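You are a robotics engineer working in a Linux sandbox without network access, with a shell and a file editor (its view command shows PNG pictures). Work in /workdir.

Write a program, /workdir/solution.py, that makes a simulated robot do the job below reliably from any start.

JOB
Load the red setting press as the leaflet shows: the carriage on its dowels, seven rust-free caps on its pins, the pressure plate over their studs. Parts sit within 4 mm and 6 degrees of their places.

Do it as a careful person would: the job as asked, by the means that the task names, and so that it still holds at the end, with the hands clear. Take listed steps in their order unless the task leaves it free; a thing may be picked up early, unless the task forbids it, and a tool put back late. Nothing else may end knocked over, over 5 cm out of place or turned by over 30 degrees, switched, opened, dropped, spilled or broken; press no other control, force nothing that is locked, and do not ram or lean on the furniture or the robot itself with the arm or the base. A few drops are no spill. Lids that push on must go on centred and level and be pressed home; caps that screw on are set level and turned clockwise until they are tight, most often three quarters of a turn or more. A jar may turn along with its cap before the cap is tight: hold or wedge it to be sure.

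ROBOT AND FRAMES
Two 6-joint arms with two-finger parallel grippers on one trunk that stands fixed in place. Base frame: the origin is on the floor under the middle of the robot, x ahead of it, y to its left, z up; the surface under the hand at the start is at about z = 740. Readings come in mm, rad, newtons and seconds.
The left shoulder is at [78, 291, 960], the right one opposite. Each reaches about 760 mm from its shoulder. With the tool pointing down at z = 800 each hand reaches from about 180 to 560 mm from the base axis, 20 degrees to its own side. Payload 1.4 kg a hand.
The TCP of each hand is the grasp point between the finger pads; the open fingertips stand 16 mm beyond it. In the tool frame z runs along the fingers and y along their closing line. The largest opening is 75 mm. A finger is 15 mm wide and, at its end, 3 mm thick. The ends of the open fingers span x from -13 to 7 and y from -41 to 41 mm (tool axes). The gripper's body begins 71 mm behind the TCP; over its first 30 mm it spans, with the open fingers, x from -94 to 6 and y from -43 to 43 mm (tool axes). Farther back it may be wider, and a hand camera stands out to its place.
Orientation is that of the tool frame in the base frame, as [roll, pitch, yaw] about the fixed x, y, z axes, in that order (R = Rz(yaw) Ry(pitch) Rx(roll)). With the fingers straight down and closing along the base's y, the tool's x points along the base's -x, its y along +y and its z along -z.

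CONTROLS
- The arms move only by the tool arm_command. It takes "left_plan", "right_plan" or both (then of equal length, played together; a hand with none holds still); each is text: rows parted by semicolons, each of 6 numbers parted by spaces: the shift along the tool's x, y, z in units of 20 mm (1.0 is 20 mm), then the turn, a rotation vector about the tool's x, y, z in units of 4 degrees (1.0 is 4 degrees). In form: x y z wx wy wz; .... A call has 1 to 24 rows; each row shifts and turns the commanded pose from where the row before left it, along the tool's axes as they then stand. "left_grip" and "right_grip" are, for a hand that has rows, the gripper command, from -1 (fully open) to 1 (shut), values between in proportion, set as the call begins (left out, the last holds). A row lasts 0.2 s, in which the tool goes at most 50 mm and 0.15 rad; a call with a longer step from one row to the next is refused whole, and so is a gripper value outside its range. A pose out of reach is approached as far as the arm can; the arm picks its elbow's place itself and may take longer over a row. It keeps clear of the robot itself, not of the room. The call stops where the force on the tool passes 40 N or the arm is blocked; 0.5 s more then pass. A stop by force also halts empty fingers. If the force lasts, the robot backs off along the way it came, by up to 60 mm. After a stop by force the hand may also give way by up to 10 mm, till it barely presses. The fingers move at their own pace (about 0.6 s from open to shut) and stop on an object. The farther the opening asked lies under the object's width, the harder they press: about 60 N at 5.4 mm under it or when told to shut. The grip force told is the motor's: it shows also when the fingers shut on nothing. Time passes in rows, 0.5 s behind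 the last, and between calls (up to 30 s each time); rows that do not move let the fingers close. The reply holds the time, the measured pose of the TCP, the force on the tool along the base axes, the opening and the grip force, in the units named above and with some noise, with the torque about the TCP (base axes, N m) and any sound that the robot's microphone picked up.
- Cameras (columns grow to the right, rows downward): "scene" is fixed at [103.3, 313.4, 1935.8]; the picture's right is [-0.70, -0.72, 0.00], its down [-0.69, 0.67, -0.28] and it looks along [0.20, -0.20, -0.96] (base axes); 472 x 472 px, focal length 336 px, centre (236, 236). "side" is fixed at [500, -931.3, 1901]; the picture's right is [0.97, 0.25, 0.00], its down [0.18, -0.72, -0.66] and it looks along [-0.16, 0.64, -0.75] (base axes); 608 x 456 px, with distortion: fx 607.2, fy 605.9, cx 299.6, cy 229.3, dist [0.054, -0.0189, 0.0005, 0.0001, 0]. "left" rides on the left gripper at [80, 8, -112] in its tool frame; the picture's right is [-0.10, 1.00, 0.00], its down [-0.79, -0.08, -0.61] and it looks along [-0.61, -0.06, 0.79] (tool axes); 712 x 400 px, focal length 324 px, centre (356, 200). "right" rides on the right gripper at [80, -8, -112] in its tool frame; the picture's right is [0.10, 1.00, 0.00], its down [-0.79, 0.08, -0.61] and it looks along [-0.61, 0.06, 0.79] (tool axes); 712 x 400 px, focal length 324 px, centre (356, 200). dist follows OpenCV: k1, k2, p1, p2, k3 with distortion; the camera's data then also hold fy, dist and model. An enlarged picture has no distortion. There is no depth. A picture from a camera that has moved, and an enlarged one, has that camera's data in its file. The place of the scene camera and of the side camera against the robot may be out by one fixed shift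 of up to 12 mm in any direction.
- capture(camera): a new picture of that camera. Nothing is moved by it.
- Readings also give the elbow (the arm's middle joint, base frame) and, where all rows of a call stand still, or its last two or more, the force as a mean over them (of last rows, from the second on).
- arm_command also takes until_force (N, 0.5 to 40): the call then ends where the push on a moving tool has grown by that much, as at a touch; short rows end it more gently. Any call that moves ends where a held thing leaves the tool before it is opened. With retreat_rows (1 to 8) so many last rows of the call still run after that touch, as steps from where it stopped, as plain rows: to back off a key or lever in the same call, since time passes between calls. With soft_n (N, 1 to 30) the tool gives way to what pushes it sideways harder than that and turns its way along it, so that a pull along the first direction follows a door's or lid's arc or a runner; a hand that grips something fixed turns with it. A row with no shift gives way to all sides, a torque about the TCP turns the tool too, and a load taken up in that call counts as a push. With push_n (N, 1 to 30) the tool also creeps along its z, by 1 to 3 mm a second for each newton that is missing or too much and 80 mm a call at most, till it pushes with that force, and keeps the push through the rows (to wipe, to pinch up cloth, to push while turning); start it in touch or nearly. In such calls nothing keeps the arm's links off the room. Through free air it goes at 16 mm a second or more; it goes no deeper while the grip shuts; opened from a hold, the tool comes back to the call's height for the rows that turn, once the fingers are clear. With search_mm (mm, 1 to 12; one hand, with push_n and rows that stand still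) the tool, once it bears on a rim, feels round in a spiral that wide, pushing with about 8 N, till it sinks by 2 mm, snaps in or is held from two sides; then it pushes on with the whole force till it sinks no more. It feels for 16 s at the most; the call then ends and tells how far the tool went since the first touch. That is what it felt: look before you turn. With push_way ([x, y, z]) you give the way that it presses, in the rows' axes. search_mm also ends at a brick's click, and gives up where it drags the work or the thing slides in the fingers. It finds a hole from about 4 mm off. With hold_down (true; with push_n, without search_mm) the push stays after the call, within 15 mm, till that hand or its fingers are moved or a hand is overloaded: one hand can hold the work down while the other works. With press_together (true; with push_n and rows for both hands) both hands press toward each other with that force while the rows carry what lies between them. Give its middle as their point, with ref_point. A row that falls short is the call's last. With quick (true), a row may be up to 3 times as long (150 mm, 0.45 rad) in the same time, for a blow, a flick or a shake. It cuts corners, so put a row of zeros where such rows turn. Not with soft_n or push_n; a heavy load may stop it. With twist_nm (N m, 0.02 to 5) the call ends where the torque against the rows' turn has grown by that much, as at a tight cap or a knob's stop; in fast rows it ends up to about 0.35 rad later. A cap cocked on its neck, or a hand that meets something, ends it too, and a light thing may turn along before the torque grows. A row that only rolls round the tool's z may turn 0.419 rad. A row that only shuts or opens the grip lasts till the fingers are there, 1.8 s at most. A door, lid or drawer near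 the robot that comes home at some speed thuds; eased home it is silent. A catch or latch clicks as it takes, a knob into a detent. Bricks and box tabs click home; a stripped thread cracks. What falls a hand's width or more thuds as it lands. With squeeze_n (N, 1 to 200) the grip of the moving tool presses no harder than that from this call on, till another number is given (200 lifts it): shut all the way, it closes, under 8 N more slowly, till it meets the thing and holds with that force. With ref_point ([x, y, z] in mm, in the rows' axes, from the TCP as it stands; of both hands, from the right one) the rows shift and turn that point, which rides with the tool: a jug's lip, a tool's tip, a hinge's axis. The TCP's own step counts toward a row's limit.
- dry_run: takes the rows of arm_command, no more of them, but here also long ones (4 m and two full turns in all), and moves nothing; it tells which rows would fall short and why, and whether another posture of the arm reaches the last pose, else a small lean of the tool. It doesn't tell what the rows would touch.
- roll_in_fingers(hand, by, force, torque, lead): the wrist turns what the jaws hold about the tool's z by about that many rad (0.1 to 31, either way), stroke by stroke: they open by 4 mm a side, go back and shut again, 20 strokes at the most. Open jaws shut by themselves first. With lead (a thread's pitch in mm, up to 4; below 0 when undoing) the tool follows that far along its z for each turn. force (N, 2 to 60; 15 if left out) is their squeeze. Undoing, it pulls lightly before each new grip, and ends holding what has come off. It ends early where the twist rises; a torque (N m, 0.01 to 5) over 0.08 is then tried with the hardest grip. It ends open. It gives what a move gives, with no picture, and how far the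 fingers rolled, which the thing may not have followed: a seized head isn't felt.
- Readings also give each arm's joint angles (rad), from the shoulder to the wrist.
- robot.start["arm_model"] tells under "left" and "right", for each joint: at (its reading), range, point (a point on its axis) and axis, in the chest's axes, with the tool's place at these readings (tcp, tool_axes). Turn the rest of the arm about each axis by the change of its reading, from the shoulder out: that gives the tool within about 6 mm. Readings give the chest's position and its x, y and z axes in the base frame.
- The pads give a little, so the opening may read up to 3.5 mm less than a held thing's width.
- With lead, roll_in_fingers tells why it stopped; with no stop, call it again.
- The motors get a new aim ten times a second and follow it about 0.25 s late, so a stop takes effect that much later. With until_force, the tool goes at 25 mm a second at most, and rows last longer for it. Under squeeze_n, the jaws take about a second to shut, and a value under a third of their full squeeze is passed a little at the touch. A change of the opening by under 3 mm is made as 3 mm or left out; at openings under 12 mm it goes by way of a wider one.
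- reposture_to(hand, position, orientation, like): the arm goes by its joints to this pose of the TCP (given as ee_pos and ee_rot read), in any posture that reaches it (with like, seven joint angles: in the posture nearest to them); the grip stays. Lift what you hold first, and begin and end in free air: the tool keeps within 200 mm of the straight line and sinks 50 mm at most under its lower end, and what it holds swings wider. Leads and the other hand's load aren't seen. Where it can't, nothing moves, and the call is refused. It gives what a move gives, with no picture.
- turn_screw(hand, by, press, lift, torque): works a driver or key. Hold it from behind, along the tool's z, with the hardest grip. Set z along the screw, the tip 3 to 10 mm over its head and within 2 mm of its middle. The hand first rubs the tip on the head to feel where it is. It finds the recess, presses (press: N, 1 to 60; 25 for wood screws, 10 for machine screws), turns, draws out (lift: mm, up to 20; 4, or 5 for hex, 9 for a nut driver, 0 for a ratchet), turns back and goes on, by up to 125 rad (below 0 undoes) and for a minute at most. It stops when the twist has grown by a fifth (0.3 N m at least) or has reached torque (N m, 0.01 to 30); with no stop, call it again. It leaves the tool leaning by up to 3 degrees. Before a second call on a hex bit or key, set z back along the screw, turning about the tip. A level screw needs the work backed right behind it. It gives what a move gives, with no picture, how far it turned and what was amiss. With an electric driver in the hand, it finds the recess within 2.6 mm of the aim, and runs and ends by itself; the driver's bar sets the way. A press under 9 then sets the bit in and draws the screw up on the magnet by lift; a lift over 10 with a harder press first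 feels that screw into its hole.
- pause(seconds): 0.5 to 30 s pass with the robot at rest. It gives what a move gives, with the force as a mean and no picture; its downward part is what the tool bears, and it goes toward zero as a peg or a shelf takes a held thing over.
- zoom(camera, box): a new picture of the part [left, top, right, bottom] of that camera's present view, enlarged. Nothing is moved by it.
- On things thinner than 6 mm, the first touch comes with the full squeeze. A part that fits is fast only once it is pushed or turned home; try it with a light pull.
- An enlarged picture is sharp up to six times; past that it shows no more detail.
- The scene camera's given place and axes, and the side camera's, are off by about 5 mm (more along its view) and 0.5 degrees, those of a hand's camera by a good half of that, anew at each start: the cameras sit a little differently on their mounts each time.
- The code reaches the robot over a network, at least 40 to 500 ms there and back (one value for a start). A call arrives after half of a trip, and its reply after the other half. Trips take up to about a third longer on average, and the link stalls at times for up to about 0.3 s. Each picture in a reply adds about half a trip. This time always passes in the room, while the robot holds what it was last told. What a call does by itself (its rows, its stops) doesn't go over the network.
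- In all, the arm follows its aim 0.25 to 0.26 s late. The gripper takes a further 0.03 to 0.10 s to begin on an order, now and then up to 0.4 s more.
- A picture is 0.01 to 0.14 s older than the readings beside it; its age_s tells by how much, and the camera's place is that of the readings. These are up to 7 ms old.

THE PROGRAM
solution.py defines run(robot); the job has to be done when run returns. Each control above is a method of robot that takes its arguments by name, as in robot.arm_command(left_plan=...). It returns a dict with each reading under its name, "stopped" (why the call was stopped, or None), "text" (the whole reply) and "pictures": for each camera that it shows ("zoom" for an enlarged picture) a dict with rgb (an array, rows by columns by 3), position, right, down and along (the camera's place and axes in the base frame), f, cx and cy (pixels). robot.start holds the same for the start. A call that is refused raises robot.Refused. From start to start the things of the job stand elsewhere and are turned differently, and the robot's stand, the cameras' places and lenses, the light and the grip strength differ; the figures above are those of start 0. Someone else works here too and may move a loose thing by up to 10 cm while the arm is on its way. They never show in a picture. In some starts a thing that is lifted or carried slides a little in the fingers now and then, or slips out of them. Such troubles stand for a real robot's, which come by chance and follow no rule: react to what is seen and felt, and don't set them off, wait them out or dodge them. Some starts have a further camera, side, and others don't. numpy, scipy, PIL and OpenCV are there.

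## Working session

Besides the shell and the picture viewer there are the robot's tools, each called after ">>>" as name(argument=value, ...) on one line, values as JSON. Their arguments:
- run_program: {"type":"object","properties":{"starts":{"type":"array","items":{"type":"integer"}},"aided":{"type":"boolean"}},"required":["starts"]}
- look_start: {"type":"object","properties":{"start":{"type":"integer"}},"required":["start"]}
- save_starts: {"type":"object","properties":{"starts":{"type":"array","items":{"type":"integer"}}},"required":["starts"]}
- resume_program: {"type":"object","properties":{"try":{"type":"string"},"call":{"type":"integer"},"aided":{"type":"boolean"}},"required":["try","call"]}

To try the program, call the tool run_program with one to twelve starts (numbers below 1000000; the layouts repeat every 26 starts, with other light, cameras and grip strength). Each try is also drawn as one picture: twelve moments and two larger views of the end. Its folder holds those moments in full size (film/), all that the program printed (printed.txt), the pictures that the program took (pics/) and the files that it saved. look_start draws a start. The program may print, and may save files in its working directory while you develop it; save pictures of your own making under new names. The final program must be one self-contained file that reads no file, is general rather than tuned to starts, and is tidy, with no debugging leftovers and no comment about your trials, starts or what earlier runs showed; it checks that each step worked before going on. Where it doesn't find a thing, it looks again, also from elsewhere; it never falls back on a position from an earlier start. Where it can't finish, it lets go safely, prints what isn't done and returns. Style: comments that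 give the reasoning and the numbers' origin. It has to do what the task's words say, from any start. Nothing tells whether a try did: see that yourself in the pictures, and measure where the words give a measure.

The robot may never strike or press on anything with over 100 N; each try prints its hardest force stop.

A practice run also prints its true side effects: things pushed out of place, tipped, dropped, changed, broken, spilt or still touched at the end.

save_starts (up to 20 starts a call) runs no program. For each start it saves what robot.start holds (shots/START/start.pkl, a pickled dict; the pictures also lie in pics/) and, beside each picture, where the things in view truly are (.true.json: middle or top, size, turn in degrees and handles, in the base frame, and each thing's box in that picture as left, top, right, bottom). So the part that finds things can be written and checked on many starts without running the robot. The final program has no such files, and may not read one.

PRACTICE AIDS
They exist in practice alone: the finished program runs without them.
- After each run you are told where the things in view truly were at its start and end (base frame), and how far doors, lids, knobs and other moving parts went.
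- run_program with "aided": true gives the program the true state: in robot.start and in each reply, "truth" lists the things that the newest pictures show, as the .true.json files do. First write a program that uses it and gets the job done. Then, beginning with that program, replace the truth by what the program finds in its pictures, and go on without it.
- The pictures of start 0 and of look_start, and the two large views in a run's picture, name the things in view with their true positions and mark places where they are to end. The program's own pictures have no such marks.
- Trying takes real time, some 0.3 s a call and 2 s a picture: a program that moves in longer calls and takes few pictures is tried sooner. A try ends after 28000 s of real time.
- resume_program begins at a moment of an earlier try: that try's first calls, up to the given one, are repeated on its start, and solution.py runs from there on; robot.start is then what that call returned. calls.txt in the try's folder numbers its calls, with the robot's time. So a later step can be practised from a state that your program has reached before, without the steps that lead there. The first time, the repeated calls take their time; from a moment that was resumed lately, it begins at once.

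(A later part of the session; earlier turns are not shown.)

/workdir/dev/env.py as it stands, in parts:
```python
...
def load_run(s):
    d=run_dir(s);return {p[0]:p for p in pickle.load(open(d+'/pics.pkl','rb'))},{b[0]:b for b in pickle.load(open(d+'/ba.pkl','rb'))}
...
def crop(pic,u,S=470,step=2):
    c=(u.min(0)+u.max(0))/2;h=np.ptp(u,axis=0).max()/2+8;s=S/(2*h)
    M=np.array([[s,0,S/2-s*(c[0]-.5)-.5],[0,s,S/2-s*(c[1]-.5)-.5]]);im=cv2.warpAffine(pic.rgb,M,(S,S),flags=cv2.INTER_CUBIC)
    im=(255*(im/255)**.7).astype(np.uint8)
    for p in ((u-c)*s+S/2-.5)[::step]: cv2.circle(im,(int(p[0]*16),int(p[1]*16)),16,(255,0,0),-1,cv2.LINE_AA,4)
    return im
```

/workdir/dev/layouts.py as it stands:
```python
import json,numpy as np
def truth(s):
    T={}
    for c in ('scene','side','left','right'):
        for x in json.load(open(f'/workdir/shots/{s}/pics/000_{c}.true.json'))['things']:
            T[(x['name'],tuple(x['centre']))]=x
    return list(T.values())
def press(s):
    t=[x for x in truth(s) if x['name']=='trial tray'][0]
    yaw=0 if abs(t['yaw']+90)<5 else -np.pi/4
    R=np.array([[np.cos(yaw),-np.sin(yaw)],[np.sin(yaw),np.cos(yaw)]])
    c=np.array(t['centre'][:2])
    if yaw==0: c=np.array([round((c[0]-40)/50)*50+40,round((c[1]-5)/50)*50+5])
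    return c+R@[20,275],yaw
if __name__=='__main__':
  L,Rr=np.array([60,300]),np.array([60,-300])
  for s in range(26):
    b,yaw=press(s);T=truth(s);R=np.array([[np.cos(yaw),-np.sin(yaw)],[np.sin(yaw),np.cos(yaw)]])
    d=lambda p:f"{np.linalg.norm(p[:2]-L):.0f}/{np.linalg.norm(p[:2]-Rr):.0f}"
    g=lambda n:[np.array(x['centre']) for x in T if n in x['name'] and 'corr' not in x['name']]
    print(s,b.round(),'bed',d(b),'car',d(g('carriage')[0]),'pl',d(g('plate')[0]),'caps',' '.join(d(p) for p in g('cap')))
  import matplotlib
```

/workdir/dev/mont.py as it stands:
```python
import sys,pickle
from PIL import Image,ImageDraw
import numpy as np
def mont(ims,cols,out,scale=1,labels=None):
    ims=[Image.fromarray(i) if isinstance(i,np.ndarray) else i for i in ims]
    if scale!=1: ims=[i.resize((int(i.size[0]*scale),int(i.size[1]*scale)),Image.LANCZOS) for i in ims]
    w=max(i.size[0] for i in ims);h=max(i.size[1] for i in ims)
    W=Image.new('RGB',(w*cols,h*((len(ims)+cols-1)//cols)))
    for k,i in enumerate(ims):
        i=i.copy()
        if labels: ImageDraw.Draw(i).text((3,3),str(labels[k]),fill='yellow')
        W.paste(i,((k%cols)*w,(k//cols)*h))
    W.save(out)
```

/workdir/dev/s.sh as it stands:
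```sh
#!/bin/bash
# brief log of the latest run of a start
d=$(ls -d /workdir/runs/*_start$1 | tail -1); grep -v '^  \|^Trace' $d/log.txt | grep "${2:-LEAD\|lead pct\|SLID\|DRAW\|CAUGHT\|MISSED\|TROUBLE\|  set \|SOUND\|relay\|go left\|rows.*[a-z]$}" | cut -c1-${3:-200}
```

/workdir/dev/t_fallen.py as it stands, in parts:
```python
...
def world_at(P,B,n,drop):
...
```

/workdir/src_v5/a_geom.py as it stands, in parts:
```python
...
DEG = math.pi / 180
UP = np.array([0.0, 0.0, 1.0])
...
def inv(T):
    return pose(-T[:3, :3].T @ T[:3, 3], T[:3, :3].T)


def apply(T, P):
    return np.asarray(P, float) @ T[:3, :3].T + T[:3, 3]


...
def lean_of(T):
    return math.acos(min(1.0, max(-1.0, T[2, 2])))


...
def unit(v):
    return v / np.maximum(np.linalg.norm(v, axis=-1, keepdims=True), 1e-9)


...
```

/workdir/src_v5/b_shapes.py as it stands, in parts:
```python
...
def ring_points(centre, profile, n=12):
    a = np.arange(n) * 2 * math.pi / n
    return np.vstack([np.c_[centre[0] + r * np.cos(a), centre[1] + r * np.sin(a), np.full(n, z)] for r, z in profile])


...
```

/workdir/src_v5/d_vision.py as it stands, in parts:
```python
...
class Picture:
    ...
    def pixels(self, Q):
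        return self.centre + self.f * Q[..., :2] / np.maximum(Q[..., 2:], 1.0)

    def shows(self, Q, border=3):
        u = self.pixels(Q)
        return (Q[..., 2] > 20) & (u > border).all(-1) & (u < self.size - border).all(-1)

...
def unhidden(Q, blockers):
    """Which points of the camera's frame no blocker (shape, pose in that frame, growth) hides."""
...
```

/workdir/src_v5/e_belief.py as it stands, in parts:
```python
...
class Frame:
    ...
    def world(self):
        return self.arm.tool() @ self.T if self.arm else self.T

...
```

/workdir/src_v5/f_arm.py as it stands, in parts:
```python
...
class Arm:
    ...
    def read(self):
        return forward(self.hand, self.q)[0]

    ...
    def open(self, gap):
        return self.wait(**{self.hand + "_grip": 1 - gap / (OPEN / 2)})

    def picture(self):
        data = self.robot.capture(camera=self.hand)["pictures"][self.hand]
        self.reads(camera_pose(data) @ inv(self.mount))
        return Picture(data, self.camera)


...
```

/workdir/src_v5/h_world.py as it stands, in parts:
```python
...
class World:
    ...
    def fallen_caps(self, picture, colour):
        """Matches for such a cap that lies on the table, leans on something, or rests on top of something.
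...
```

>>> run_program(starts=[319,323,329,312,314,316,321,325], aided=true)

```text
start 319: the program ran to its end; ended at 832 s after 421 calls; force stops 0; side effects: none; picture: runs/028_start319/film.png
truly, at the start (base frame, mm): setting carriage middle [573.0, 22.0, 769.0], turned -88.0 degrees; blue datum cap middle [394.0, -543.0, 779.0], turned 45.0 degrees; olive trial cap middle [336.0, -614.0, 779.0], turned 133.0 degrees; bright trial cap middle [253.0, -403.0, 779.0], turned -117.0 degrees; olive trial cap middle [104.0, -588.0, 779.0], turned 28.0 degrees; bright trial cap middle [296.0, -225.0, 779.0], turned 82.0 degrees; olive trial cap middle [58.0, -513.0, 779.0], turned 97.0 degrees; bright trial cap middle [404.0, -635.0, 779.0], turned -7.0 degrees; pressure plate middle [692.0, -175.0, 758.0], turned -23.0 degrees; corroded trial cap middle [208.0, -440.0, 785.0], turned -135.0 degrees; trial tray middle [208.0, -485.0, 755.0], turned -135.0 degrees
truly, at the end (base frame, mm): setting carriage middle [414.0, -300.0, 803.0], turned -135.0 degrees; blue datum cap middle [415.0, -300.0, 826.0], turned -61.0 degrees; olive trial cap middle [461.0, -313.0, 826.0], turned 146.0 degrees; bright trial cap middle [365.0, -289.0, 826.0], turned 98.0 degrees; olive trial cap middle [379.0, -334.0, 826.0], turned -7.0 degrees; bright trial cap middle [449.0, -264.0, 826.0], turned 176.0 degrees; olive trial cap middle [401.0, -252.0, 826.0], turned 92.0 degrees; bright trial cap middle [427.0, -348.0, 826.0], turned 7.0 degrees; pressure plate middle [414.0, -300.0, 867.0], turned -74.0 degrees; corroded trial cap middle [208.0, -440.0, 785.0], turned -135.0 degrees; trial tray middle [208.0, -485.0, 755.0], turned -135.0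 degrees; laundry crate middle [-103.0, -810.0, 775.0], turned -135.0 degrees
The press is loaded.
MB 358 real 1092 cpu 243

start 323: the program ran to its end; ended at 774 s after 388 calls; force stops 0; side effects: none; picture: runs/028_start323/film.png
truly, at the start (base frame, mm): setting carriage middle [381.0, 331.0, 769.0], turned -96.0 degrees; blue datum cap middle [468.0, -210.0, 779.0], turned -134.0 degrees; olive trial cap middle [656.0, -300.0, 779.0], turned 141.0 degrees; bright trial cap middle [376.0, -436.0, 779.0], turned 113.0 degrees; olive trial cap middle [266.0, -205.0, 779.0], turned 14.0 degrees; bright trial cap middle [259.0, -53.0, 779.0], turned 99.0 degrees; olive trial cap middle [260.0, -140.0, 779.0], turned -154.0 degrees; bright trial cap middle [604.0, -202.0, 779.0], turned -96.0 degrees; pressure plate middle [567.0, 326.0, 758.0], turned 91.0 degrees; corroded trial cap middle [403.0, -267.0, 785.0], turned -90.0 degrees; trial tray middle [434.0, -298.0, 755.0], turned -90.0 degrees
truly, at the end (base frame, mm): setting carriage middle [456.0, -20.0, 803.0], turned -90.0 degrees; blue datum cap middle [455.0, -20.0, 826.0], turned 160.0 degrees; olive trial cap middle [412.0, 3.0, 826.0], turned 148.0 degrees; bright trial cap middle [499.0, -46.0, 826.0], turned 103.0 degrees; olive trial cap middle [455.0, -69.0, 826.0], turned 33.0 degrees; bright trial cap middle [456.0, 30.0, 826.0], turned 155.0 degrees; olive trial cap middle [498.0, 4.0, 826.0], turned -124.0 degrees; bright trial cap middle [412.0, -44.0, 826.0], turned -176.0 degrees; pressure plate middle [456.0, -20.0, 867.0], turned 29.0 degrees
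The press is loaded.
MB 322 real 887 cpu 157

start 329: the program ran to its end; ended at 1357 s after 541 calls; force stops 0; side effects: none; picture: runs/028_start329/film.png
truly, at the start (base frame, mm): setting carriage middle [614.0, 40.0, 769.0], turned 41.0 degrees; blue datum cap middle [333.0, -663.0, 779.0], turned -61.0 degrees; olive trial cap middle [322.0, -123.0, 779.0], turned -28.0 degrees; bright trial cap middle [223.0, -279.0, 779.0], turned -164.0 degrees; olive trial cap middle [462.0, -596.0, 779.0], turned -75.0 degrees; bright trial cap middle [146.0, -515.0, 779.0], turned -179.0 degrees; olive trial cap middle [212.0, -593.0, 779.0], turned -12.0 degrees; pressure plate middle [737.0, -101.0, 758.0], turned 124.0 degrees; corroded trial cap middle [244.0, -405.0, 785.0], turned -135.0 degrees; trial tray middle [244.0, -449.0, 755.0], turned -135.0 degrees; laundry crate middle [-67.0, -774.0, 775.0], turned -135.0 degrees; two-way radio middle [403.0, -856.0, 832.0], turned -150.0 degrees
truly, at the end (base frame, mm): setting carriage middle [449.0, -266.0, 803.0], turned -135.0 degrees; blue datum cap middle [447.0, -265.0, 826.0], turned -7.0 degrees; olive trial cap middle [435.0, -218.0, 826.0], turned 17.0 degrees; bright trial cap middle [483.0, -230.0, 826.0], turned 102.0 degrees; olive trial cap middle [496.0, -279.0, 826.0], turned -24.0 degrees; bright trial cap middle [461.0, -314.0, 826.0], turned 147.0 degrees; olive trial cap middle [413.0, -302.0, 826.0], turned 93.0 degrees; bright trial cap middle [399.0, -253.0, 826.0], turned -109.0 degrees; pressure plate middle [448.0, -267.0, 867.0], turned 45.0 degrees; laundry crate middle [-67.0, -774.0, 775.0], turned -135.0 degrees; corroded trial cap middle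 [244.0, -405.0, 785.0], turned -135.0 degrees; trial tray middle [244.0, -449.0, 755.0], turned -135.0 degrees
The press is loaded.
MB 354 real 2231 cpu 827

start 312: the program ran to its end; ended at 3821 s after 1237 calls; force stops 0; side effects: none; picture: runs/028_start312/film.png
truly, at the start (base frame, mm): setting carriage middle [296.0, 318.0, 769.0], turned -109.0 degrees; blue datum cap middle [350.0, -358.0, 779.0], turned -175.0 degrees; olive trial cap middle [370.0, -148.0, 779.0], turned 73.0 degrees; bright trial cap middle [221.0, -303.0, 779.0], turned 175.0 degrees; olive trial cap middle [271.0, -67.0, 779.0], turned 29.0 degrees; bright trial cap middle [578.0, -237.0, 779.0], turned 65.0 degrees; olive trial cap middle [262.0, -403.0, 779.0], turned -65.0 degrees; bright trial cap middle [247.0, -148.0, 779.0], turned -43.0 degrees; pressure plate middle [501.0, 421.0, 758.0], turned 63.0 degrees; corroded trial cap middle [359.0, -213.0, 785.0], turned -90.0 degrees; trial tray middle [390.0, -245.0, 755.0], turned -90.0 degrees; laundry crate middle [400.0, -695.0, 775.0], turned -90.0 degrees
truly, at the end (base frame, mm): setting carriage middle [405.0, 30.0, 803.0], turned -90.0 degrees; blue datum cap middle [406.0, 28.0, 826.0], turned -46.0 degrees; olive trial cap middle [361.0, 54.0, 826.0], turned 3.0 degrees; bright trial cap middle [406.0, 80.0, 826.0], turned -76.0 degrees; olive trial cap middle [448.0, 55.0, 826.0], turned 69.0 degrees; bright trial cap middle [450.0, 5.0, 826.0], turned 101.0 degrees; olive trial cap middle [405.0, -20.0, 826.0], turned 92.0 degrees; bright trial cap middle [108.0, -178.0, 64.0], turned 137.0 degrees; pressure plate middle [501.0, 421.0, 758.0], turned 63.0 degrees
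Stopped: no such cap is to be seen. Not in place: the bright cap of pin 4, the pressure plate.
MB 449 real 5801 cpu 3191

start 314: the program ran to its end; ended at 768 s after 405 calls; force stops 0; side effects: none; picture: runs/028_start314/film.png
truly, at the start (base frame, mm): setting carriage middle [304.0, 259.0, 769.0], turned -157.0 degrees; blue datum cap middle [501.0, -191.0, 779.0], turned -64.0 degrees; olive trial cap middle [261.0, -117.0, 779.0], turned -140.0 degrees; bright trial cap middle [605.0, -293.0, 779.0], turned -49.0 degrees; olive trial cap middle [216.0, -215.0, 779.0], turned -179.0 degrees; bright trial cap middle [252.0, -454.0, 779.0], turned 112.0 degrees; olive trial cap middle [457.0, -416.0, 779.0], turned 162.0 degrees; bright trial cap middle [348.0, -192.0, 779.0], turned -25.0 degrees; pressure plate middle [540.0, 307.0, 758.0], turned 125.0 degrees; corroded trial cap middle [358.0, -263.0, 785.0], turned -90.0 degrees; trial tray middle [390.0, -295.0, 755.0], turned -90.0 degrees
truly, at the end (base frame, mm): setting carriage middle [405.0, -21.0, 803.0], turned -90.0 degrees; blue datum cap middle [404.0, -20.0, 826.0], turned -163.0 degrees; olive trial cap middle [448.0, 5.0, 826.0], turned -110.0 degrees; bright trial cap middle [449.0, -46.0, 826.0], turned -17.0 degrees; olive trial cap middle [362.0, 6.0, 826.0], turned -138.0 degrees; bright trial cap middle [406.0, 29.0, 826.0], turned 104.0 degrees; olive trial cap middle [406.0, -71.0, 826.0], turned -166.0 degrees; bright trial cap middle [362.0, -46.0, 826.0], turned -120.0 degrees; pressure plate middle [405.0, -21.0, 867.0], turned 89.0 degrees
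The press is loaded.
MB 368 real 828 cpu 140

start 316: the program ran to its end; ended at 1195 s after 546 calls; force stops 0; side effects: none; picture: runs/028_start316/film.png
truly, at the start (base frame, mm): setting carriage middle [383.0, 650.0, 769.0], turned 109.0 degrees; blue datum cap middle [410.0, -29.0, 785.0], turned -132.0 degrees; olive trial cap middle [289.0, 129.0, 779.0], turned -91.0 degrees; bright trial cap middle [294.0, 185.0, 779.0], turned 2.0 degrees; olive trial cap middle [659.0, 64.0, 779.0], turned -117.0 degrees; bright trial cap middle [314.0, -125.0, 779.0], turned 177.0 degrees; olive trial cap middle [631.0, -55.0, 779.0], turned 33.0 degrees; bright trial cap middle [427.0, -158.0, 779.0], turned -114.0 degrees; pressure plate middle [571.0, 607.0, 758.0], turned -90.0 degrees; laundry crate middle [450.0, -445.0, 775.0], turned -90.0 degrees; corroded trial cap middle [408.0, 36.0, 785.0], turned -90.0 degrees; trial tray middle [440.0, 5.0, 755.0], turned -90.0 degrees
truly, at the end (base frame, mm): setting carriage middle [456.0, 280.0, 803.0], turned -90.0 degrees; blue datum cap middle [455.0, 279.0, 826.0], turned -92.0 degrees; olive trial cap middle [498.0, 305.0, 826.0], turned 30.0 degrees; bright trial cap middle [455.0, 329.0, 826.0], turned -58.0 degrees; olive trial cap middle [411.0, 304.0, 826.0], turned -68.0 degrees; bright trial cap middle [498.0, 256.0, 826.0], turned -134.0 degrees; olive trial cap middle [454.0, 229.0, 826.0], turned 92.0 degrees; bright trial cap middle [411.0, 255.0, 826.0], turned -47.0 degrees; pressure plate middle [455.0, 280.0, 867.0], turned -150.0 degrees
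The press is loaded.
MB 385 real 2318 cpu 964

start 321: the program ran to its end; ended at 792 s after 389 calls; force stops 0; side effects: none; picture: runs/028_start321/film.png
truly, at the start (base frame, mm): setting carriage middle [325.0, 250.0, 769.0], turned -20.0 degrees; blue datum cap middle [416.0, -196.0, 779.0], turned -113.0 degrees; olive trial cap middle [295.0, 118.0, 779.0], turned -133.0 degrees; bright trial cap middle [385.0, -421.0, 779.0], turned -132.0 degrees; olive trial cap middle [653.0, -282.0, 779.0], turned -14.0 degrees; bright trial cap middle [678.0, -362.0, 779.0], turned 96.0 degrees; olive trial cap middle [294.0, -160.0, 779.0], turned -179.0 degrees; bright trial cap middle [547.0, -195.0, 779.0], turned 118.0 degrees; pressure plate middle [536.0, 227.0, 758.0], turned -47.0 degrees; corroded trial cap middle [408.0, -263.0, 785.0], turned -90.0 degrees; trial tray middle [440.0, -295.0, 755.0], turned -90.0 degrees; laundry crate middle [450.0, -745.0, 775.0], turned -90.0 degrees
truly, at the end (base frame, mm): setting carriage middle [455.0, -20.0, 803.0], turned -90.0 degrees; blue datum cap middle [454.0, -20.0, 826.0], turned 176.0 degrees; olive trial cap middle [497.0, 3.0, 826.0], turned -154.0 degrees; bright trial cap middle [497.0, -45.0, 826.0], turned -142.0 degrees; olive trial cap middle [412.0, 4.0, 826.0], turned 5.0 degrees; bright trial cap middle [454.0, 29.0, 826.0], turned 125.0 degrees; olive trial cap middle [456.0, -70.0, 826.0], turned -160.0 degrees; bright trial cap middle [412.0, -46.0, 826.0], turned 26.0 degrees; pressure plate middle [454.0, -20.0, 867.0], turned -90.0 degrees
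The press is loaded.
MB 357 real 962 cpu 182

start 325: the program ran to its end; ended at 772 s after 385 calls; force stops 0; side effects: none; picture: runs/028_start325/film.png
truly, at the start (base frame, mm): setting carriage middle [373.0, 337.0, 769.0], turned -93.0 degrees; blue datum cap middle [679.0, -231.0, 779.0], turned -2.0 degrees; olive trial cap middle [271.0, -262.0, 779.0], turned -114.0 degrees; bright trial cap middle [481.0, -418.0, 779.0], turned -89.0 degrees; olive trial cap middle [635.0, -423.0, 779.0], turned 130.0 degrees; bright trial cap middle [452.0, -192.0, 779.0], turned -84.0 degrees; olive trial cap middle [292.0, -185.0, 779.0], turned -5.0 degrees; bright trial cap middle [331.0, -25.0, 779.0], turned 134.0 degrees; pressure plate middle [560.0, 283.0, 758.0], turned 123.0 degrees; corroded trial cap middle [408.0, -263.0, 785.0], turned -90.0 degrees; trial tray middle [440.0, -295.0, 755.0], turned -90.0 degrees
truly, at the end (base frame, mm): setting carriage middle [455.0, -20.0, 803.0], turned -90.0 degrees; blue datum cap middle [455.0, -20.0, 826.0], turned -3.0 degrees; olive trial cap middle [413.0, 6.0, 826.0], turned -115.0 degrees; bright trial cap middle [500.0, -46.0, 826.0], turned -24.0 degrees; olive trial cap middle [454.0, -71.0, 826.0], turned 158.0 degrees; bright trial cap middle [412.0, -45.0, 826.0], turned 166.0 degrees; olive trial cap middle [498.0, 5.0, 826.0], turned 30.0 degrees; bright trial cap middle [455.0, 29.0, 826.0], turned 144.0 degrees; pressure plate middle [455.0, -20.0, 867.0], turned 90.0 degrees
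The press is loaded.
MB 351 real 834 cpu 140
```

```bash
cd /workdir; for s in 312 329 316; do echo == $s; dev/s.sh $s 'SLID\|DRAW\|CAUGHT\|MISSED\|TROUBLE\|SOUND\|relay\|found\|inspected.*\(False\|t[1-9]\)' 170 | tail -n +11 | head -50; done
```

```text
== 312
[44]   found olive23 0.73 [ -35.4 -179.8   -0. ] yaw -0.3 lean 0.0
[100]   SLID blue18 [-2.2  0.   0. ] [ 0. -0. -0.] gap 14.1
[184]   SLID olive22 [-2.5 -0.   1. ] [-0.   0.1  0. ] gap 14.1
[259] TROUBLE the hand was stopped (stopped in row 7 (left hand): the held thing left the tool; the commanded pose is now the measured one)
[280]   SLID brigh16 [-4.7 -0.1  0.2] [-0.4 -0.8  0.2] gap 14.1
[383]   found brigh24 0.81 [ -57.6 -322.1   48.3] yaw 178.4 lean 115.0
[383] plan brigh24 [ -57.6 -322.1   48.3] yaw 178.4 lean 115.0 cost 37.7 right SIDE2 tilt -7 head 4 relay [  25.8 -475.9] lean 90
[391]   pic165 right  | no: pre:0.98/0.1/2 cap:0.49/0.7/11 MISSED brigh24
[391] inspected brigh24 False [ -57.6 -322.1   48.3] yaw 178.4 lean 115.0 TRUE trial  [390.0, -245.0, 755.0] y-90.0 t0
[391] TROUBLE the cap is not where it was
[435]   found brigh25 0.62 [268.6 188.3  18.4] yaw -176.2 lean 90.0
[444] inspected brigh25 False [268.6 188.3  18.4] yaw -176.2 lean 90.0 TRUE settin [740.0, 419.0, 873.0] y-92.0 t0
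[444] TROUBLE the cap is not where it was
[574]   found brigh26 0.87 [-139.2 -256.3   49.3] yaw 1.5 lean 80.7
[574] plan brigh26 [-139.2 -256.3   49.3] yaw 1.5 lean 80.7 cost 16.0 right SIDE0 tilt -15 head -1 relay [-132. -480.] lean 0
[577]   pic267 right press12:0.91/0.3/8 carri14:0.90/0.3/0 rusty17:0.87/0.4/1 blue18:0.86/0.5/0 brigh21:0.89/0.4/0 olive22:0.79/0.4/0 olive23:0.83/0.7/0 | no: cap:0.50/0.
[577] inspected brigh26 False [-139.3 -256.4   49.3] yaw 1.5 lean 80.7 TRUE corrod [359.0, -213.0, 785.0] y-90.0 t0
[577] TROUBLE the cap is not where it was
[708]   found brigh27 0.85 [-139.3 -256.4   49.5] yaw 1.2 lean 80.7
[708] plan brigh27 [-139.3 -256.4   49.5] yaw 1.2 lean 80.7 cost 15.4 right SIDE0 tilt -15 head -0 relay [-132. -480.] lean 0
[711]   pic327 right press12:0.91/0.3/7 carri14:0.90/0.3/1 rusty17:0.85/0.4/1 blue18:0.84/0.6/0 brigh21:0.87/0.4/0 olive22:0.81/0.4/0 olive23:0.85/0.8/0 | no: cap:0.48/0.
[711] inspected brigh27 False [-139.4 -256.5   49.4] yaw 1.2 lean 80.7 TRUE corrod [359.0, -213.0, 785.0] y-90.0 t0
[711] TROUBLE the cap is not where it was
[839]   found brigh28 0.89 [-139.3 -256.1   48.4] yaw 1.6 lean 80.4
[839] plan brigh28 [-139.3 -256.1   48.4] yaw 1.6 lean 80.4 cost 16.0 right SIDE0 tilt -14 head -1 relay [-132. -480.] lean 0
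[842]   pic387 right press12:0.91/0.3/5 carri14:0.90/0.3/1 rusty17:0.86/0.4/1 blue18:0.84/0.6/0 brigh21:0.88/0.4/0 olive22:0.81/0.4/0 olive23:0.86/0.8/0 | no: cap:0.48/0.
[842] inspected brigh28 False [-139.3 -256.2   48.3] yaw 1.6 lean 80.4 TRUE corrod [359.0, -213.0, 785.0] y-90.0 t0
[842] TROUBLE the cap is not where it was
[1026]   found brigh29 0.71 [ 379.5 -427.2   18.4] yaw 95.6 lean 90.0
[1028]   pic460 right  | no: cap:0.50/0.7/3 MISSED brigh29
[1028] inspected brigh29 False [ 379.5 -427.2   18.4] yaw 95.6 lean 90.0 TRUE two-wa [790.0, -420.0, 832.0] y-105.0 t0
[1028] TROUBLE the cap is not where it was
[1234] TROUBLE no such cap is to be seen
== 329
[36] plan carri14 [-99.8 336.    0.9] yaw 175.9 lean 0.1 cost 10.7 left  tilt 35 head -19 relay [-147.  255.] lean 0
[44] plan carri14 [-99.9 335.8   0.8] yaw 175.9 lean 0.1 cost 11.1 left  tilt 40 head -19 relay [-147.  255.] lean 0
[53]   found brigh23 0.68 [196.5 437.8   0.1] yaw 45.0 lean 0.0
[84]   pic45 right carri14:0.82/0.7/2 plate15:0.89/0.8/1 | no: cap:0.36/0.8/3 MISSED brigh23
[165]   SLID olive17 [-2.4 -0.1  0.7] [-0.1 -0.4  0.1] gap 14.2
[263]   SLID brigh22 [ 1.2 -0.4 -1.6] [ 0.1 -0.8 -0.1] gap 14.1
[301]   SLID brigh20 [ 1.4 -0.  -1.2] [-0.1 -1.   0. ] gap 14.1
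[355]   found brigh24 0.82 [ -57.9 -318.3   69.8] yaw -90.6 lean 107.9
[355] plan brigh24 [ -57.9 -318.3   69.8] yaw -90.6 lean 107.9 cost 20.7 right SIDE1 tilt -24 head 45 relay [-162.  195.] lean 0
[357]   pic149 right press12:0.90/0.2/4 carri14:0.87/0.2/1 olive17:0.81/0.3/0 blue18:0.82/0.6/0 rusty19:0.83/0.5/0 olive21:0.86/0.7/0 brigh22:0.92/0.3/0 | no: cap:0.37/0.
[357] inspected brigh24 False [ -57.9 -318.3   69.7] yaw -90.6 lean 107.8 TRUE corrod [244.0, -405.0, 785.0] y-135.0 t0
[357] TROUBLE the cap is not where it was
[411]   found brigh25 0.69 [-135.5 -423.7    0.2] yaw 44.7 lean 0.0
[424]   SLID brigh25 [ 4.2 -0.1 -0. ] [ 0.2 -0.1 -0. ] gap 13.8
[451] DRAW plate15
[465] TROUBLE the hand was stopped (it does not get there)
[468] DRAW plate15
[479] TROUBLE the hand was stopped (out of reach)
[485] DRAW plate15
[506]   found plate26 0.95 [-62.2 262.3   0. ] yaw 53.5 lean 0.0
== 316
[22]   found brigh23 0.76 [-141.7 -409.1   -0. ] yaw 0.3 lean 0.0
[32]   pic20 left  | no: car:0.20/0.8/4 MISSED carri14
[32]   found carri24 0.87 [-38.7 449.4   0.1] yaw -157.6 lean 0.0
[32] TROUBLE the carriage is not where it was
[32] plan carri24 [-38.7 449.4   0.1] yaw -157.6 lean 0.0 cost 8.6 left  tilt 30 head 72 relay [-87. 390.] lean 0
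[34] plan carri24 [-35.6 448.8   0.4] yaw -157.7 lean 0.0 cost 8.7 left  tilt 30 head 72 relay [-102.  450.] lean 0
[81]   SLID carri24 [0.7 0.1 2. ] [ 1.2 -0.5  3.7] gap 26.4
[143]   SLID olive17 [-2.4 -0.3  2.2] [-0.2  2.5  0.1] gap 14.1
[143] CAUGHT
[147]   SLID olive17 [ 2.7  0.2 -2.6] [-0.  -2.9  0. ] gap 14.1
[178]   SLID olive18 [ 0.2 -0.1 -1.5] [-0.  -0.9  0.1] gap 14.1
[242]   SLID brigh23 [ 0.6 -0.2 -1.4] [-0.  -0.7  0. ] gap 14.1
[306] TROUBLE the hand was stopped (stopped in row 7 (left hand): the held thing left the tool; the commanded pose is now the measured one)
[328]   found brigh25 0.81 [   3.2 -324.5   50.2] yaw -108.2 lean 108.5
[328] plan brigh25 [   3.2 -324.5   50.2] yaw -108.2 lean 108.5 cost 36.3 right SIDE2 tilt 23 head 82 relay [ -97.8 -412.7] lean 90
[331]   pic131 right press12:0.92/0.6/1 carri24:0.89/0.3/1 olive18:0.84/0.8/0 olive19:0.80/0.8/0 rusty20:0.83/0.6/0 blue21:0.81/0.6/0 brigh23:0.84/0.5/0 | no: cap:0.39/0.
[333] inspected brigh25 False [   3.2 -324.5   50.2] yaw -108.2 lean 108.5 TRUE trial  [440.0, 5.0, 755.0] y-90.0 t0
[333] TROUBLE the cap is not where it was
[354]   found brigh26 0.65 [-168.3 -525.2   18.4] yaw -145.7 lean 90.0
[354] plan brigh26 [-168.3 -525.2   18.4] yaw -145.7 lean 90.0 cost 33.1 right SIDE0 tilt -18 head 34 relay [ -76.2 -427.3] lean 90
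[362]   pic152 right  | no: cap:0.46/0.9/9 MISSED brigh26
[362] inspected brigh26 False [-168.3 -525.2   18.4] yaw -145.7 lean 90.0 TRUE bright [269.0, -253.0, 758.0] y-54.0 t89
[362] TROUBLE the cap is not where it was
[407]   found brigh27 0.62 [-231.8  148.9    0. ] yaw 0.3 lean 0.0
[412]   pic188 left press12:0.84/0.3/4 carri24:0.93/0.3/3 brigh16:0.94/0.5/0 olive19:0.82/0.9/1 blue21:0.85/0.6/0 | no: cap:0.14/1.0/1 MISSED brigh27
[412] inspected brigh27 False [-231.8  148.9    0. ] yaw 0.3 lean 0.0 TRUE olive  [411.0, 304.0, 826.0] y-68.0 t0
[412] TROUBLE the cap is not where it was
[450]   found brigh28 0.83 [-218.3 -560.1   18.4] yaw -147.9 lean 90.0
[455] inspected brigh28 True [-218.5 -558.6   18.5] yaw 35.5 lean 89.9 TRUE bright [269.0, -253.0, 758.0] y-54.0 t89
[533]   SLID plate15 [ 1.  -0.   0.5] [-1.3  0.1 -1.9] gap 29.1
```

```bash
cd /workdir; grep -n "" runs/028_start312/log.txt | sed -n '/\[24[0-9]\]/,/\[27[0-9]\]/p' | cut -c1-220 | head -30; echo; grep -n "plan brigh\|take\|set_down\|TROUBLE" runs/028_start312/log.txt | sed -n '14,40p' | cut -c1-170; sed -n '255,262p' runs/028_start312/calls.txt | cut -c1-900
```

```text
124:[240]   pic97 right press12:0.88/0.3/2 carri14:0.87/0.2/2 blue18:0.88/0.8/1 olive20:0.87/0.7/1 olive22:0.86/0.6/0 olive23:0.85/0.8/3 | no:  
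125:[240] inspected olive23 True [-43.6  24.1  47.6] yaw -70.1 lean 0.7 TRUE olive  [361.0, 54.0, 826.0] y3.0 t0
126:[240] plan brigh16 [ 174.1 -269.4   -0.6] yaw 1.1 lean 0.0 cost 0.3 right  tilt 25 head 10 direct
127:[240] plan brigh19 [-159.2 -179.7   -0.1] yaw 1.1 lean 0.0 cost 0.2 left  tilt 25 head -80 direct
128:[240] plan brigh21 [-186.  -336.4   -0.3] yaw 1.1 lean 0.0 cost 3.3 left  tilt 55 head -120 direct
129:[247]   pic98 left press12:0.86/0.2/8 brigh16:0.77/0.4/1 rusty17:0.88/0.4/0 brigh19:0.81/0.9/1 brigh21:0.96/0.3/0 | no:  
130:[247] inspected brigh19 True [-159.2 -179.7   -0.1] yaw 1.1 lean 0.0 TRUE bright [247.0, -148.0, 779.0] y-43.0 t0
131:[247] plan brigh19 [-159.2 -179.7   -0.1] yaw 1.1 lean 0.0 cost 0.2 left  tilt 25 head -80 direct
132:[247] take brigh19
133:[248]     left rows 5 {'left_grip': 0.36} F [-0.4 -0.1  0.4] gap 23.9 
134:[251]   pic99 left rusty17:0.88/0.7/2 brigh19:0.80/1.0/1 | no: pre:0.83/0.1/3 
135:[254]   pic100 left rusty17:0.89/0.6/1 brigh19:0.78/0.9/1 | no: pre:0.84/0.1/3 
136:[258]     left rows 5 {'left_grip': 1.0} F [-0.3  0.9 -0.8] gap 14.1 
137:[259]     left rows 9 {} F [ 0.2 -0.2 -1.5] gap 0.0 stopped in row 7 (left hand): the held thing left the tool; the commanded pose is now the measured one
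138:[259]     go left [-1.2 -1.5 14.2] [ 0.  -0.2 -0. ] F [ 0.2 -0.2 -1.5]
139:[259] TROUBLE the hand was stopped (stopped in row 7 (left hand): the held thing left the tool; the commanded pose is now the measured one)
140:[260]     left rows 5 {'left_grip': 1.0} F [ 0.  -0.5  0.4] gap 0.0 
141:[262]   pic101 left press12:0.90/0.3/3 rusty17:0.91/0.7/0 brigh21:0.90/0.7/0 olive22:0.86/0.4/0 | no: car:0.87/0.1/1 
142:[262] plan brigh16 [ 174.2 -269.3   -0.7] yaw 1.1 lean 0.0 cost 0.3 right  tilt 25 head 10 direct
143:[262] plan brigh21 [-186.  -336.4   -0.3] yaw 1.1 lean 0.0 cost 1.6 left  tilt 45 head -90 direct
144:[270]   pic102 right brigh16:0.73/0.8/3 | no: pre:0.81/0.1/6 

131:[247] plan brigh19 [-159.2 -179.7   -0.1] yaw 1.1 lean 0.0 cost 0.2 left  tilt 25 head -80 direct
132:[247] take brigh19
139:[259] TROUBLE the hand was stopped (stopped in row 7 (left hand): the held thing left the tool; the commanded pose is now the measured one)
142:[262] plan brigh16 [ 174.2 -269.3   -0.7] yaw 1.1 lean 0.0 cost 0.3 right  tilt 25 head 10 direct
143:[262] plan brigh21 [-186.  -336.4   -0.3] yaw 1.1 lean 0.0 cost 1.6 left  tilt 45 head -90 direct
146:[270] plan brigh16 [ 174.  -269.4   -0.7] yaw 1.1 lean 0.0 cost 0.3 right  tilt 25 head 10 direct
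147:[270] take brigh16
154:[280] set_down brigh16
166:[303] plan brigh21 [-186.  -336.4   -0.3] yaw 1.2 lean 0.0 cost 1.5 left  tilt 45 head -90 direct
169:[311] plan brigh21 [-186.  -336.5   -0.2] yaw 1.2 lean 0.0 cost 1.5 left  tilt 45 head -90 direct
170:[311] take brigh21
176:[323] set_down brigh21
188:[383] plan brigh24 [ -57.6 -322.1   48.3] yaw 178.4 lean 115.0 cost 37.7 right SIDE2 tilt -7 head 4 relay [  25.8 -475.9] lean 90
193:[391] TROUBLE the cap is not where it was
196:[435] plan brigh25 [268.6 188.3  18.4] yaw -176.2 lean 90.0 cost inf
201:[444] TROUBLE the cap is not where it was
224:[574] plan brigh26 [-139.2 -256.3   49.3] yaw 1.5 lean 80.7 cost 16.0 right SIDE0 tilt -15 head -1 relay [-132. -480.] lean 0
227:[577] TROUBLE the cap is not where it was
250:[708] plan brigh27 [-139.3 -256.4   49.5] yaw 1.2 lean 80.7 cost 15.4 right SIDE0 tilt -15 head -0 relay [-132. -480.] lean 0
253:[711] TROUBLE the cap is not where it was
276:[839] plan brigh28 [-139.3 -256.1   48.4] yaw 1.6 lean 80.4 cost 16.0 right SIDE0 tilt -14 head -1 relay [-132. -480.] lean 0
279:[842] TROUBLE the cap is not where it was
315:[1026] plan brigh29 [ 379.5 -427.2   18.4] yaw 95.6 lean 90.0 cost inf
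318:[1028] TROUBLE the cap is not where it was
356:[1234] TROUBLE no such cap is to be seen
255 465.1 s arm_command
256 466.2 s arm_command
257 467.4 s arm_command
258 469.2 s arm_command
259 470.9 s arm_command
260 472.6 s arm_command
261 474.7 s arm_command
262 474.8 s capture
```

```bash
cd /workdir; grep -n "" runs/028_start316/log.txt | sed -n '/\[29[0-9]\]/,/\[31[0-9]\]/p' | cut -c1-220 | head -30; grep "plan brigh" runs/028_start316/log.txt | head -12 | cut -c1-150; sed -n '303,308p' runs/028_start316/calls.txt | cut -c1-700
```

```text
199:[290]   pic108 left brigh16:0.91/0.6/0 press12:0.79/0.3/0 carri24:0.88/0.2/2 olive18:0.88/0.8/0 olive19:0.86/0.7/1 blue21:0.90/0.6/0 brigh23:0.89/0.6/0 | no:  
200:[292]     left rows 5 {'left_grip': 0.36} F [-0.6 -0.5  0.1] gap 23.9 
201:[293]   pic109 left press12:0.79/0.3/1 carri24:0.88/0.1/1 brigh16:0.89/0.7/2 olive17:0.90/0.2/0 olive18:0.87/0.8/0 olive19:0.86/0.7/1 blue21:0.89/0.6/0 brigh23:0.89/0.6/0 | no:  
202:[294]   set [-0.3 -0.6 -0. ] yaw -60.2 lean 0.6 tilt 25 head 0
203:[296]   pic110 left press12:0.85/0.4/3 carri24:0.91/0.2/3 plate15:0.91/0.8/1 brigh16:0.86/0.9/1 olive17:0.93/0.4/0 olive18:0.84/0.9/1 olive19:0.80/0.7/1 blue21:0.75/0.9/1 brigh23:0.87/0.8/0 | no:  
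204:[296] inspected brigh16 True [-0.3 48.9 48.1] yaw -60.1 lean 0.4 TRUE bright [455.0, 329.0, 826.0] y-58.0 t0
205:[296] plan brigh22 [ -27.8 -441.6   -0.1] yaw 0.3 lean 0.0 cost 0.7 left  tilt 35 head -50 direct
206:[298]   pic111 left brigh22:0.79/0.9/2 | no:  
207:[298] inspected brigh22 True [ -27.8 -441.6   -0.1] yaw 0.3 lean 0.1 TRUE bright [427.0, -158.0, 779.0] y-114.0 t0
208:[298] plan brigh22 [ -27.8 -441.6   -0.1] yaw 0.3 lean 0.1 cost 0.7 left  tilt 35 head -50 direct
209:[298] take brigh22
210:[299]     left rows 5 {'left_grip': 0.36} F [-0.8  1.7 -0.4] gap 23.9 
211:[301]   pic112 left brigh22:0.80/0.8/2 | no:  
212:[303]   pic113 left brigh22:0.72/0.9/1 | no:  
213:[305]     left rows 5 {'left_grip': 1.0} F [-1.2  1.7  0.6] gap 13.9 
214:[306]     left rows 9 {} F [-2.2  1.6 -0.2] gap 0.0 stopped in row 7 (left hand): the held thing left the tool; the commanded pose is now the measured one
215:[306]     go left [0.3 0.5 8.9] [-0.1 -0.1  0.1] F [-2.2  1.6 -0.2]
216:[306] TROUBLE the hand was stopped (stopped in row 7 (left hand): the held thing left the tool; the commanded pose is now the measured one)
217:[307]     left rows 5 {'left_grip': 1.0} F [-0.9  0.8 -1.4] gap 0.0 
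218:[309]   pic114 left  | no:  
219:[328]   found brigh25 0.81 [   3.2 -324.5   50.2] yaw -108.2 lean 108.5
220:[328] plan brigh25 [   3.2 -324.5   50.2] yaw -108.2 lean 108.5 cost 36.3 right SIDE2 tilt 23 head 82 relay [ -97.8 -412.7] lean 90
221:[331]   pic131 right press12:0.92/0.6/1 carri24:0.89/0.3/1 olive18:0.84/0.8/0 olive19:0.80/0.8/0 rusty20:0.83/0.6/0 blue21:0.81/0.6/0 brigh23:0.84/0.5/0 | no: cap:0.39/0.5/1 MISSED brigh25
222:[333]   pic132 right press12:0.91/0.4/2 carri24:0.90/0.2/0 olive18:0.85/0.7/0 olive19:0.84/0.8/0 rusty20:0.87/0.6/0 blue21:0.85/0.7/0 brigh23:0.90/0.5/0 | no:  
223:[333] inspected brigh25 False [   3.2 -324.5   50.2] yaw -108.2 lean 108.5 TRUE trial  [440.0, 5.0, 755.0] y-90.0 t0
224:[333] TROUBLE the cap is not where it was
225:[335]   pic133 right press12:0.94/0.1/4 olive17:0.87/0.3/1 olive18:0.80/0.4/0 rusty20:0.86/0.7/1 brigh23:0.80/0.2/0 | no:  
226:[354]   found brigh26 0.65 [-168.3 -525.2   18.4] yaw -145.7 lean 90.0
227:[354] plan brigh26 [-168.3 -525.2   18.4] yaw -145.7 lean 90.0 cost 33.1 right SIDE0 tilt -18 head 34 relay [ -76.2 -427.3] lean 90
228:[357]   pic150 right  | no: cap:0.56/1.0/4 
[230] plan brigh16 [-162.4  -95.7    0.2] yaw 0.3 lean 0.0 cost 0.5 left  tilt 25 head 60 direct
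[230] plan brigh22 [ -27.8 -441.6   -0.1] yaw 0.3 lean 0.0 cost 0.7 left  tilt 35 head -50 direct
[230] plan brigh23 [-141.6 -409.2   -0.2] yaw 0.3 lean 0.0 cost 0.2 left  tilt 25 head -60 direct
[232] plan brigh23 [-141.6 -409.2   -0.2] yaw 0.3 lean 0.0 cost 0.2 left  tilt 25 head -60 direct
[262] plan brigh16 [-162.4  -95.7    0.2] yaw 0.3 lean 0.0 cost 0.4 left  tilt 25 head 60 direct
[262] plan brigh22 [ -27.8 -441.7   -0.1] yaw 0.3 lean 0.0 cost 0.7 left  tilt 35 head -50 direct
[264] plan brigh16 [-162.3  -95.7    0.3] yaw 0.3 lean 0.0 cost 0.4 left  tilt 25 head 60 direct
[296] plan brigh22 [ -27.8 -441.6   -0.1] yaw 0.3 lean 0.0 cost 0.7 left  tilt 35 head -50 direct
[298] plan brigh22 [ -27.8 -441.6   -0.1] yaw 0.3 lean 0.1 cost 0.7 left  tilt 35 head -50 direct
[328] plan brigh25 [   3.2 -324.5   50.2] yaw -108.2 lean 108.5 cost 36.3 right SIDE2 tilt 23 head 82 relay [ -97.8 -412.7] lean 90
[354] plan brigh26 [-168.3 -525.2   18.4] yaw -145.7 lean 90.0 cost 33.1 right SIDE0 tilt -18 head 34 relay [ -76.2 -427.3] lean 90
[407] plan brigh27 [-231.8  148.9    0. ] yaw 0.3 lean 0.0 cost 1.3 left  tilt 25 head 130 direct
303 572.6 s capture
304 574.2 s arm_command
305 576.0 s arm_command
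306 577.8 s arm_command
307 579.4 s arm_command
308 581.4 s arm_command
```

```bash
cd /workdir; cat dev/t_col.py | head -30; grep -n -B3 "found brigh2[4-9]" runs/028_start312/log.txt | grep "pic\|found" | cut -c1-90; python3 - <<'EOF'
exec(open('/workdir/dev/env.py').read())
for s in (312,329,316):
    P,B=load_run(s)
    print(s,''.join(f"{n}{P[n][1][0]} " for n in sorted(P) if n>100 and (P[n][1]!=P[n-1][1] or n==max(P))))
EOF
```

```text
exec(open('/workdir/dev/env.py').read())
def rgb(picture,X,blockers):
    profile = [(18.6, 18), (18.6, 28), (18.6, 38), (18.6, 48), (17.3, 55), (13.5, 60.6)]
    P = ring_points((0, 0), profile, 24)
    normals = unit(P - np.minimum(P[:, 2:], 47) * UP) @ X[:3, :3].T
    Q = apply(X, P)
    Q = Q[((unit(Q) * normals).sum(1) < -0.3) & picture.shows(Q) & unhidden(Q, blockers)]
    if len(Q)<8: return None
    u = picture.pixels(Q).astype(int)
    return np.median(picture.image[u[:, 1], u[:, 0]], 0) + 1
for s in sys.argv[1:]:
    P,B=load_run(s);res={}
    for n,b in B.items():
        if n>260: break
        caps=[x for x in b[4] if x[0]=='cap' and not x[2] and not x[3] and x[1]=='bright']
        if not caps: continue
        pic=get_pic(P,B,n);view=inv(b[3])
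        for x in caps:
            W=b[3]@x[4]
            bl=[(SHAPES[k],view@T,1.0) for k,T in b[6] if np.linalg.norm((T-W)[:3,3])>12]+[(gripper_shape(round(g)),view@T,2.5) for h,T,g in b[5]]
            c=rgb(pic,x[4],bl)
            if c is not None: res.setdefault('lying' if lean_of(W)>.5 else 'up',[]).append(c[1])
    print(s,{k:(len(v),np.percentile(v,[0,5,50,100]).round().tolist()) for k,v in res.items()})
185-[342]   pic124 left press12:0.82/0.5/2 carri14:0.89/0.2/5 rusty17:0.87/0.4/0 blue18:0.
187:[383]   found brigh24 0.81 [ -57.6 -322.1   48.3] yaw 178.4 lean 115.0
194-[394]   pic166 right press12:0.95/0.2/4 brigh16:0.84/0.4/0 rusty17:0.89/0.7/1 olive22:
195:[435]   found brigh25 0.62 [268.6 188.3  18.4] yaw -176.2 lean 90.0
220-[566]   pic264 left press12:0.98/0.1/1 | no:  
221-[568]   pic265 left  | no:  
222-[574]   pic266 right press12:0.95/0.1/5 | no: car:0.92/0.1/0 
223:[574]   found brigh26 0.87 [-139.2 -256.3   49.3] yaw 1.5 lean 80.7
246-[699]   pic324 left  | no: pre:0.99/0.1/0 
247-[701]   pic325 left  | no:  
248-[708]   pic326 right press12:0.96/0.1/5 | no: car:0.91/0.1/1 
249:[708]   found brigh27 0.85 [-139.3 -256.4   49.5] yaw 1.2 lean 80.7
272-[830]   pic384 left press12:0.92/0.1/1 | no:  
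273-[833]   pic385 left  | no:  
274-[839]   pic386 right press12:0.96/0.1/5 | no: car:0.91/0.1/0 
275:[839]   found brigh28 0.89 [-139.3 -256.1   48.4] yaw 1.6 lean 80.4
311-[1017]   pic457 left plate15:0.93/1.0/1 | no: pre:0.99/0.0/1 
312-[1019]   pic458 left plate15:0.90/0.3/6 | no:  
313-[1026]   pic459 right  | no:  
314:[1026]   found brigh29 0.71 [ 379.5 -427.2   18.4] yaw 95.6 lean 90.0
312 102r 114l 125f 163r 167f 205l 209f 247r 250l 252r 253l 255r 256l 262r 263l 266r 269f 307r 310l 312r 313l 315r 316l 322r 323l 326r 329f 367r 370l 372r 373l 375r 376l 382r 383l 386r 389f 427r 430l 432r 433l 435r 436l 442r 443l 446r 447l 449r 450l 451r 452l 453r 456l 459r 462f 500r 503l 505r 506l 508r 509l 515r 516l 519r 520l 522r 524l 525r 527l 530r 531l 532r 533l 534r 535l 
329 118f 148r 151f 181r 217r 
316 115f 131r 134f 150r 154f 186l 187r 188l 190f 222l 223r 237l 246l 
```

```bash
cd /workdir; cat > dev/t_ghost.py <<'EOF'
exec(open('/workdir/dev/t_fallen.py').read().split("if __name__")[0])
def vals(picture,X,blockers):
    profile = [(18.6, 18), (18.6, 28), (18.6, 38), (18.6, 48), (17.3, 55), (13.5, 60.6)]
    P = ring_points((0, 0), profile, 24)
    normals = unit(P - np.minimum(P[:, 2:], 47) * UP) @ X[:3, :3].T
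    Q = apply(X, P)
    Q = Q[((unit(Q) * normals).sum(1) < -0.3) & picture.shows(Q) & unhidden(Q, blockers)]
    u = picture.pixels(Q).astype(int)
    return picture.image[u[:, 1], u[:, 0]]
ims=[];lab=[]
for a in sys.argv[1:]:
    run,col,ns,at=a.split(':');P,B=load_run(run);at=np.array(eval(at))
    for n in eval(ns):
        w,pic,hand=world_at(P,B,n,0)
        if hand: pic.camera.arm=type('A',(),{'tool':lambda s:np.eye(4),'twists':lambda s:np.zeros((6,len(w.belief.P)))})()
        if not pic.shows(apply(inv(pic.camera.world()),apply(w.press.world(),at[None])),20)[0]: continue
        ms=sorted(w.fallen_caps(pic,col),key=lambda m:-m[0])
        for m,(T,sp,_,o,bl) in ms[:1]:
            X=inv(w.press.world())@pic.camera.T@o.X;v=vals(pic,o.X,bl)
            print(run,n,f"{m:.2f} {o.score:.2f} {X[:3,3].round().astype(int).tolist()} l{lean_of(X)/DEG:.0f}",np.percentile(v[:,1],[10,25,50,75,90]).round(),'pic',np.percentile(pic.image[...,1],[50,75,90]).round(),flush=True)
            ims.append(crop(pic,o.u,300));lab.append(f'{run} {n}')
mont(ims,5,'/tmp/a.png',1,lab)
EOF
timeout 560 python3 dev/t_ghost.py '312:bright:range(143,163):(-58,-322,48)' '312:bright:[266,326]:(-139,-256,48)' '329:bright:range(133,148):(-58,-318,60)' '316:bright:range(115,131):(3,-324,50)'
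```

```text
312 158 0.40 0.80 [-57, -322, 49] l115 [13. 30. 66. 82. 85.] pic [ 86. 135. 151.]
312 266 0.48 0.88 [-139, -256, 50] l81 [22. 36. 61. 66. 73.] pic [ 88. 134. 142.]
312 326 0.49 0.89 [-139, -256, 49] l80 [30. 43. 69. 76. 81.] pic [ 97. 150. 159.]
316 127 0.40 0.80 [4, -325, 50] l109 [39. 59. 63. 72. 75.] pic [ 90. 151. 163.]
316 130 0.40 0.80 [3, -325, 50] l109 [43. 59. 63. 72. 75.] pic [ 93. 156. 163.]
```

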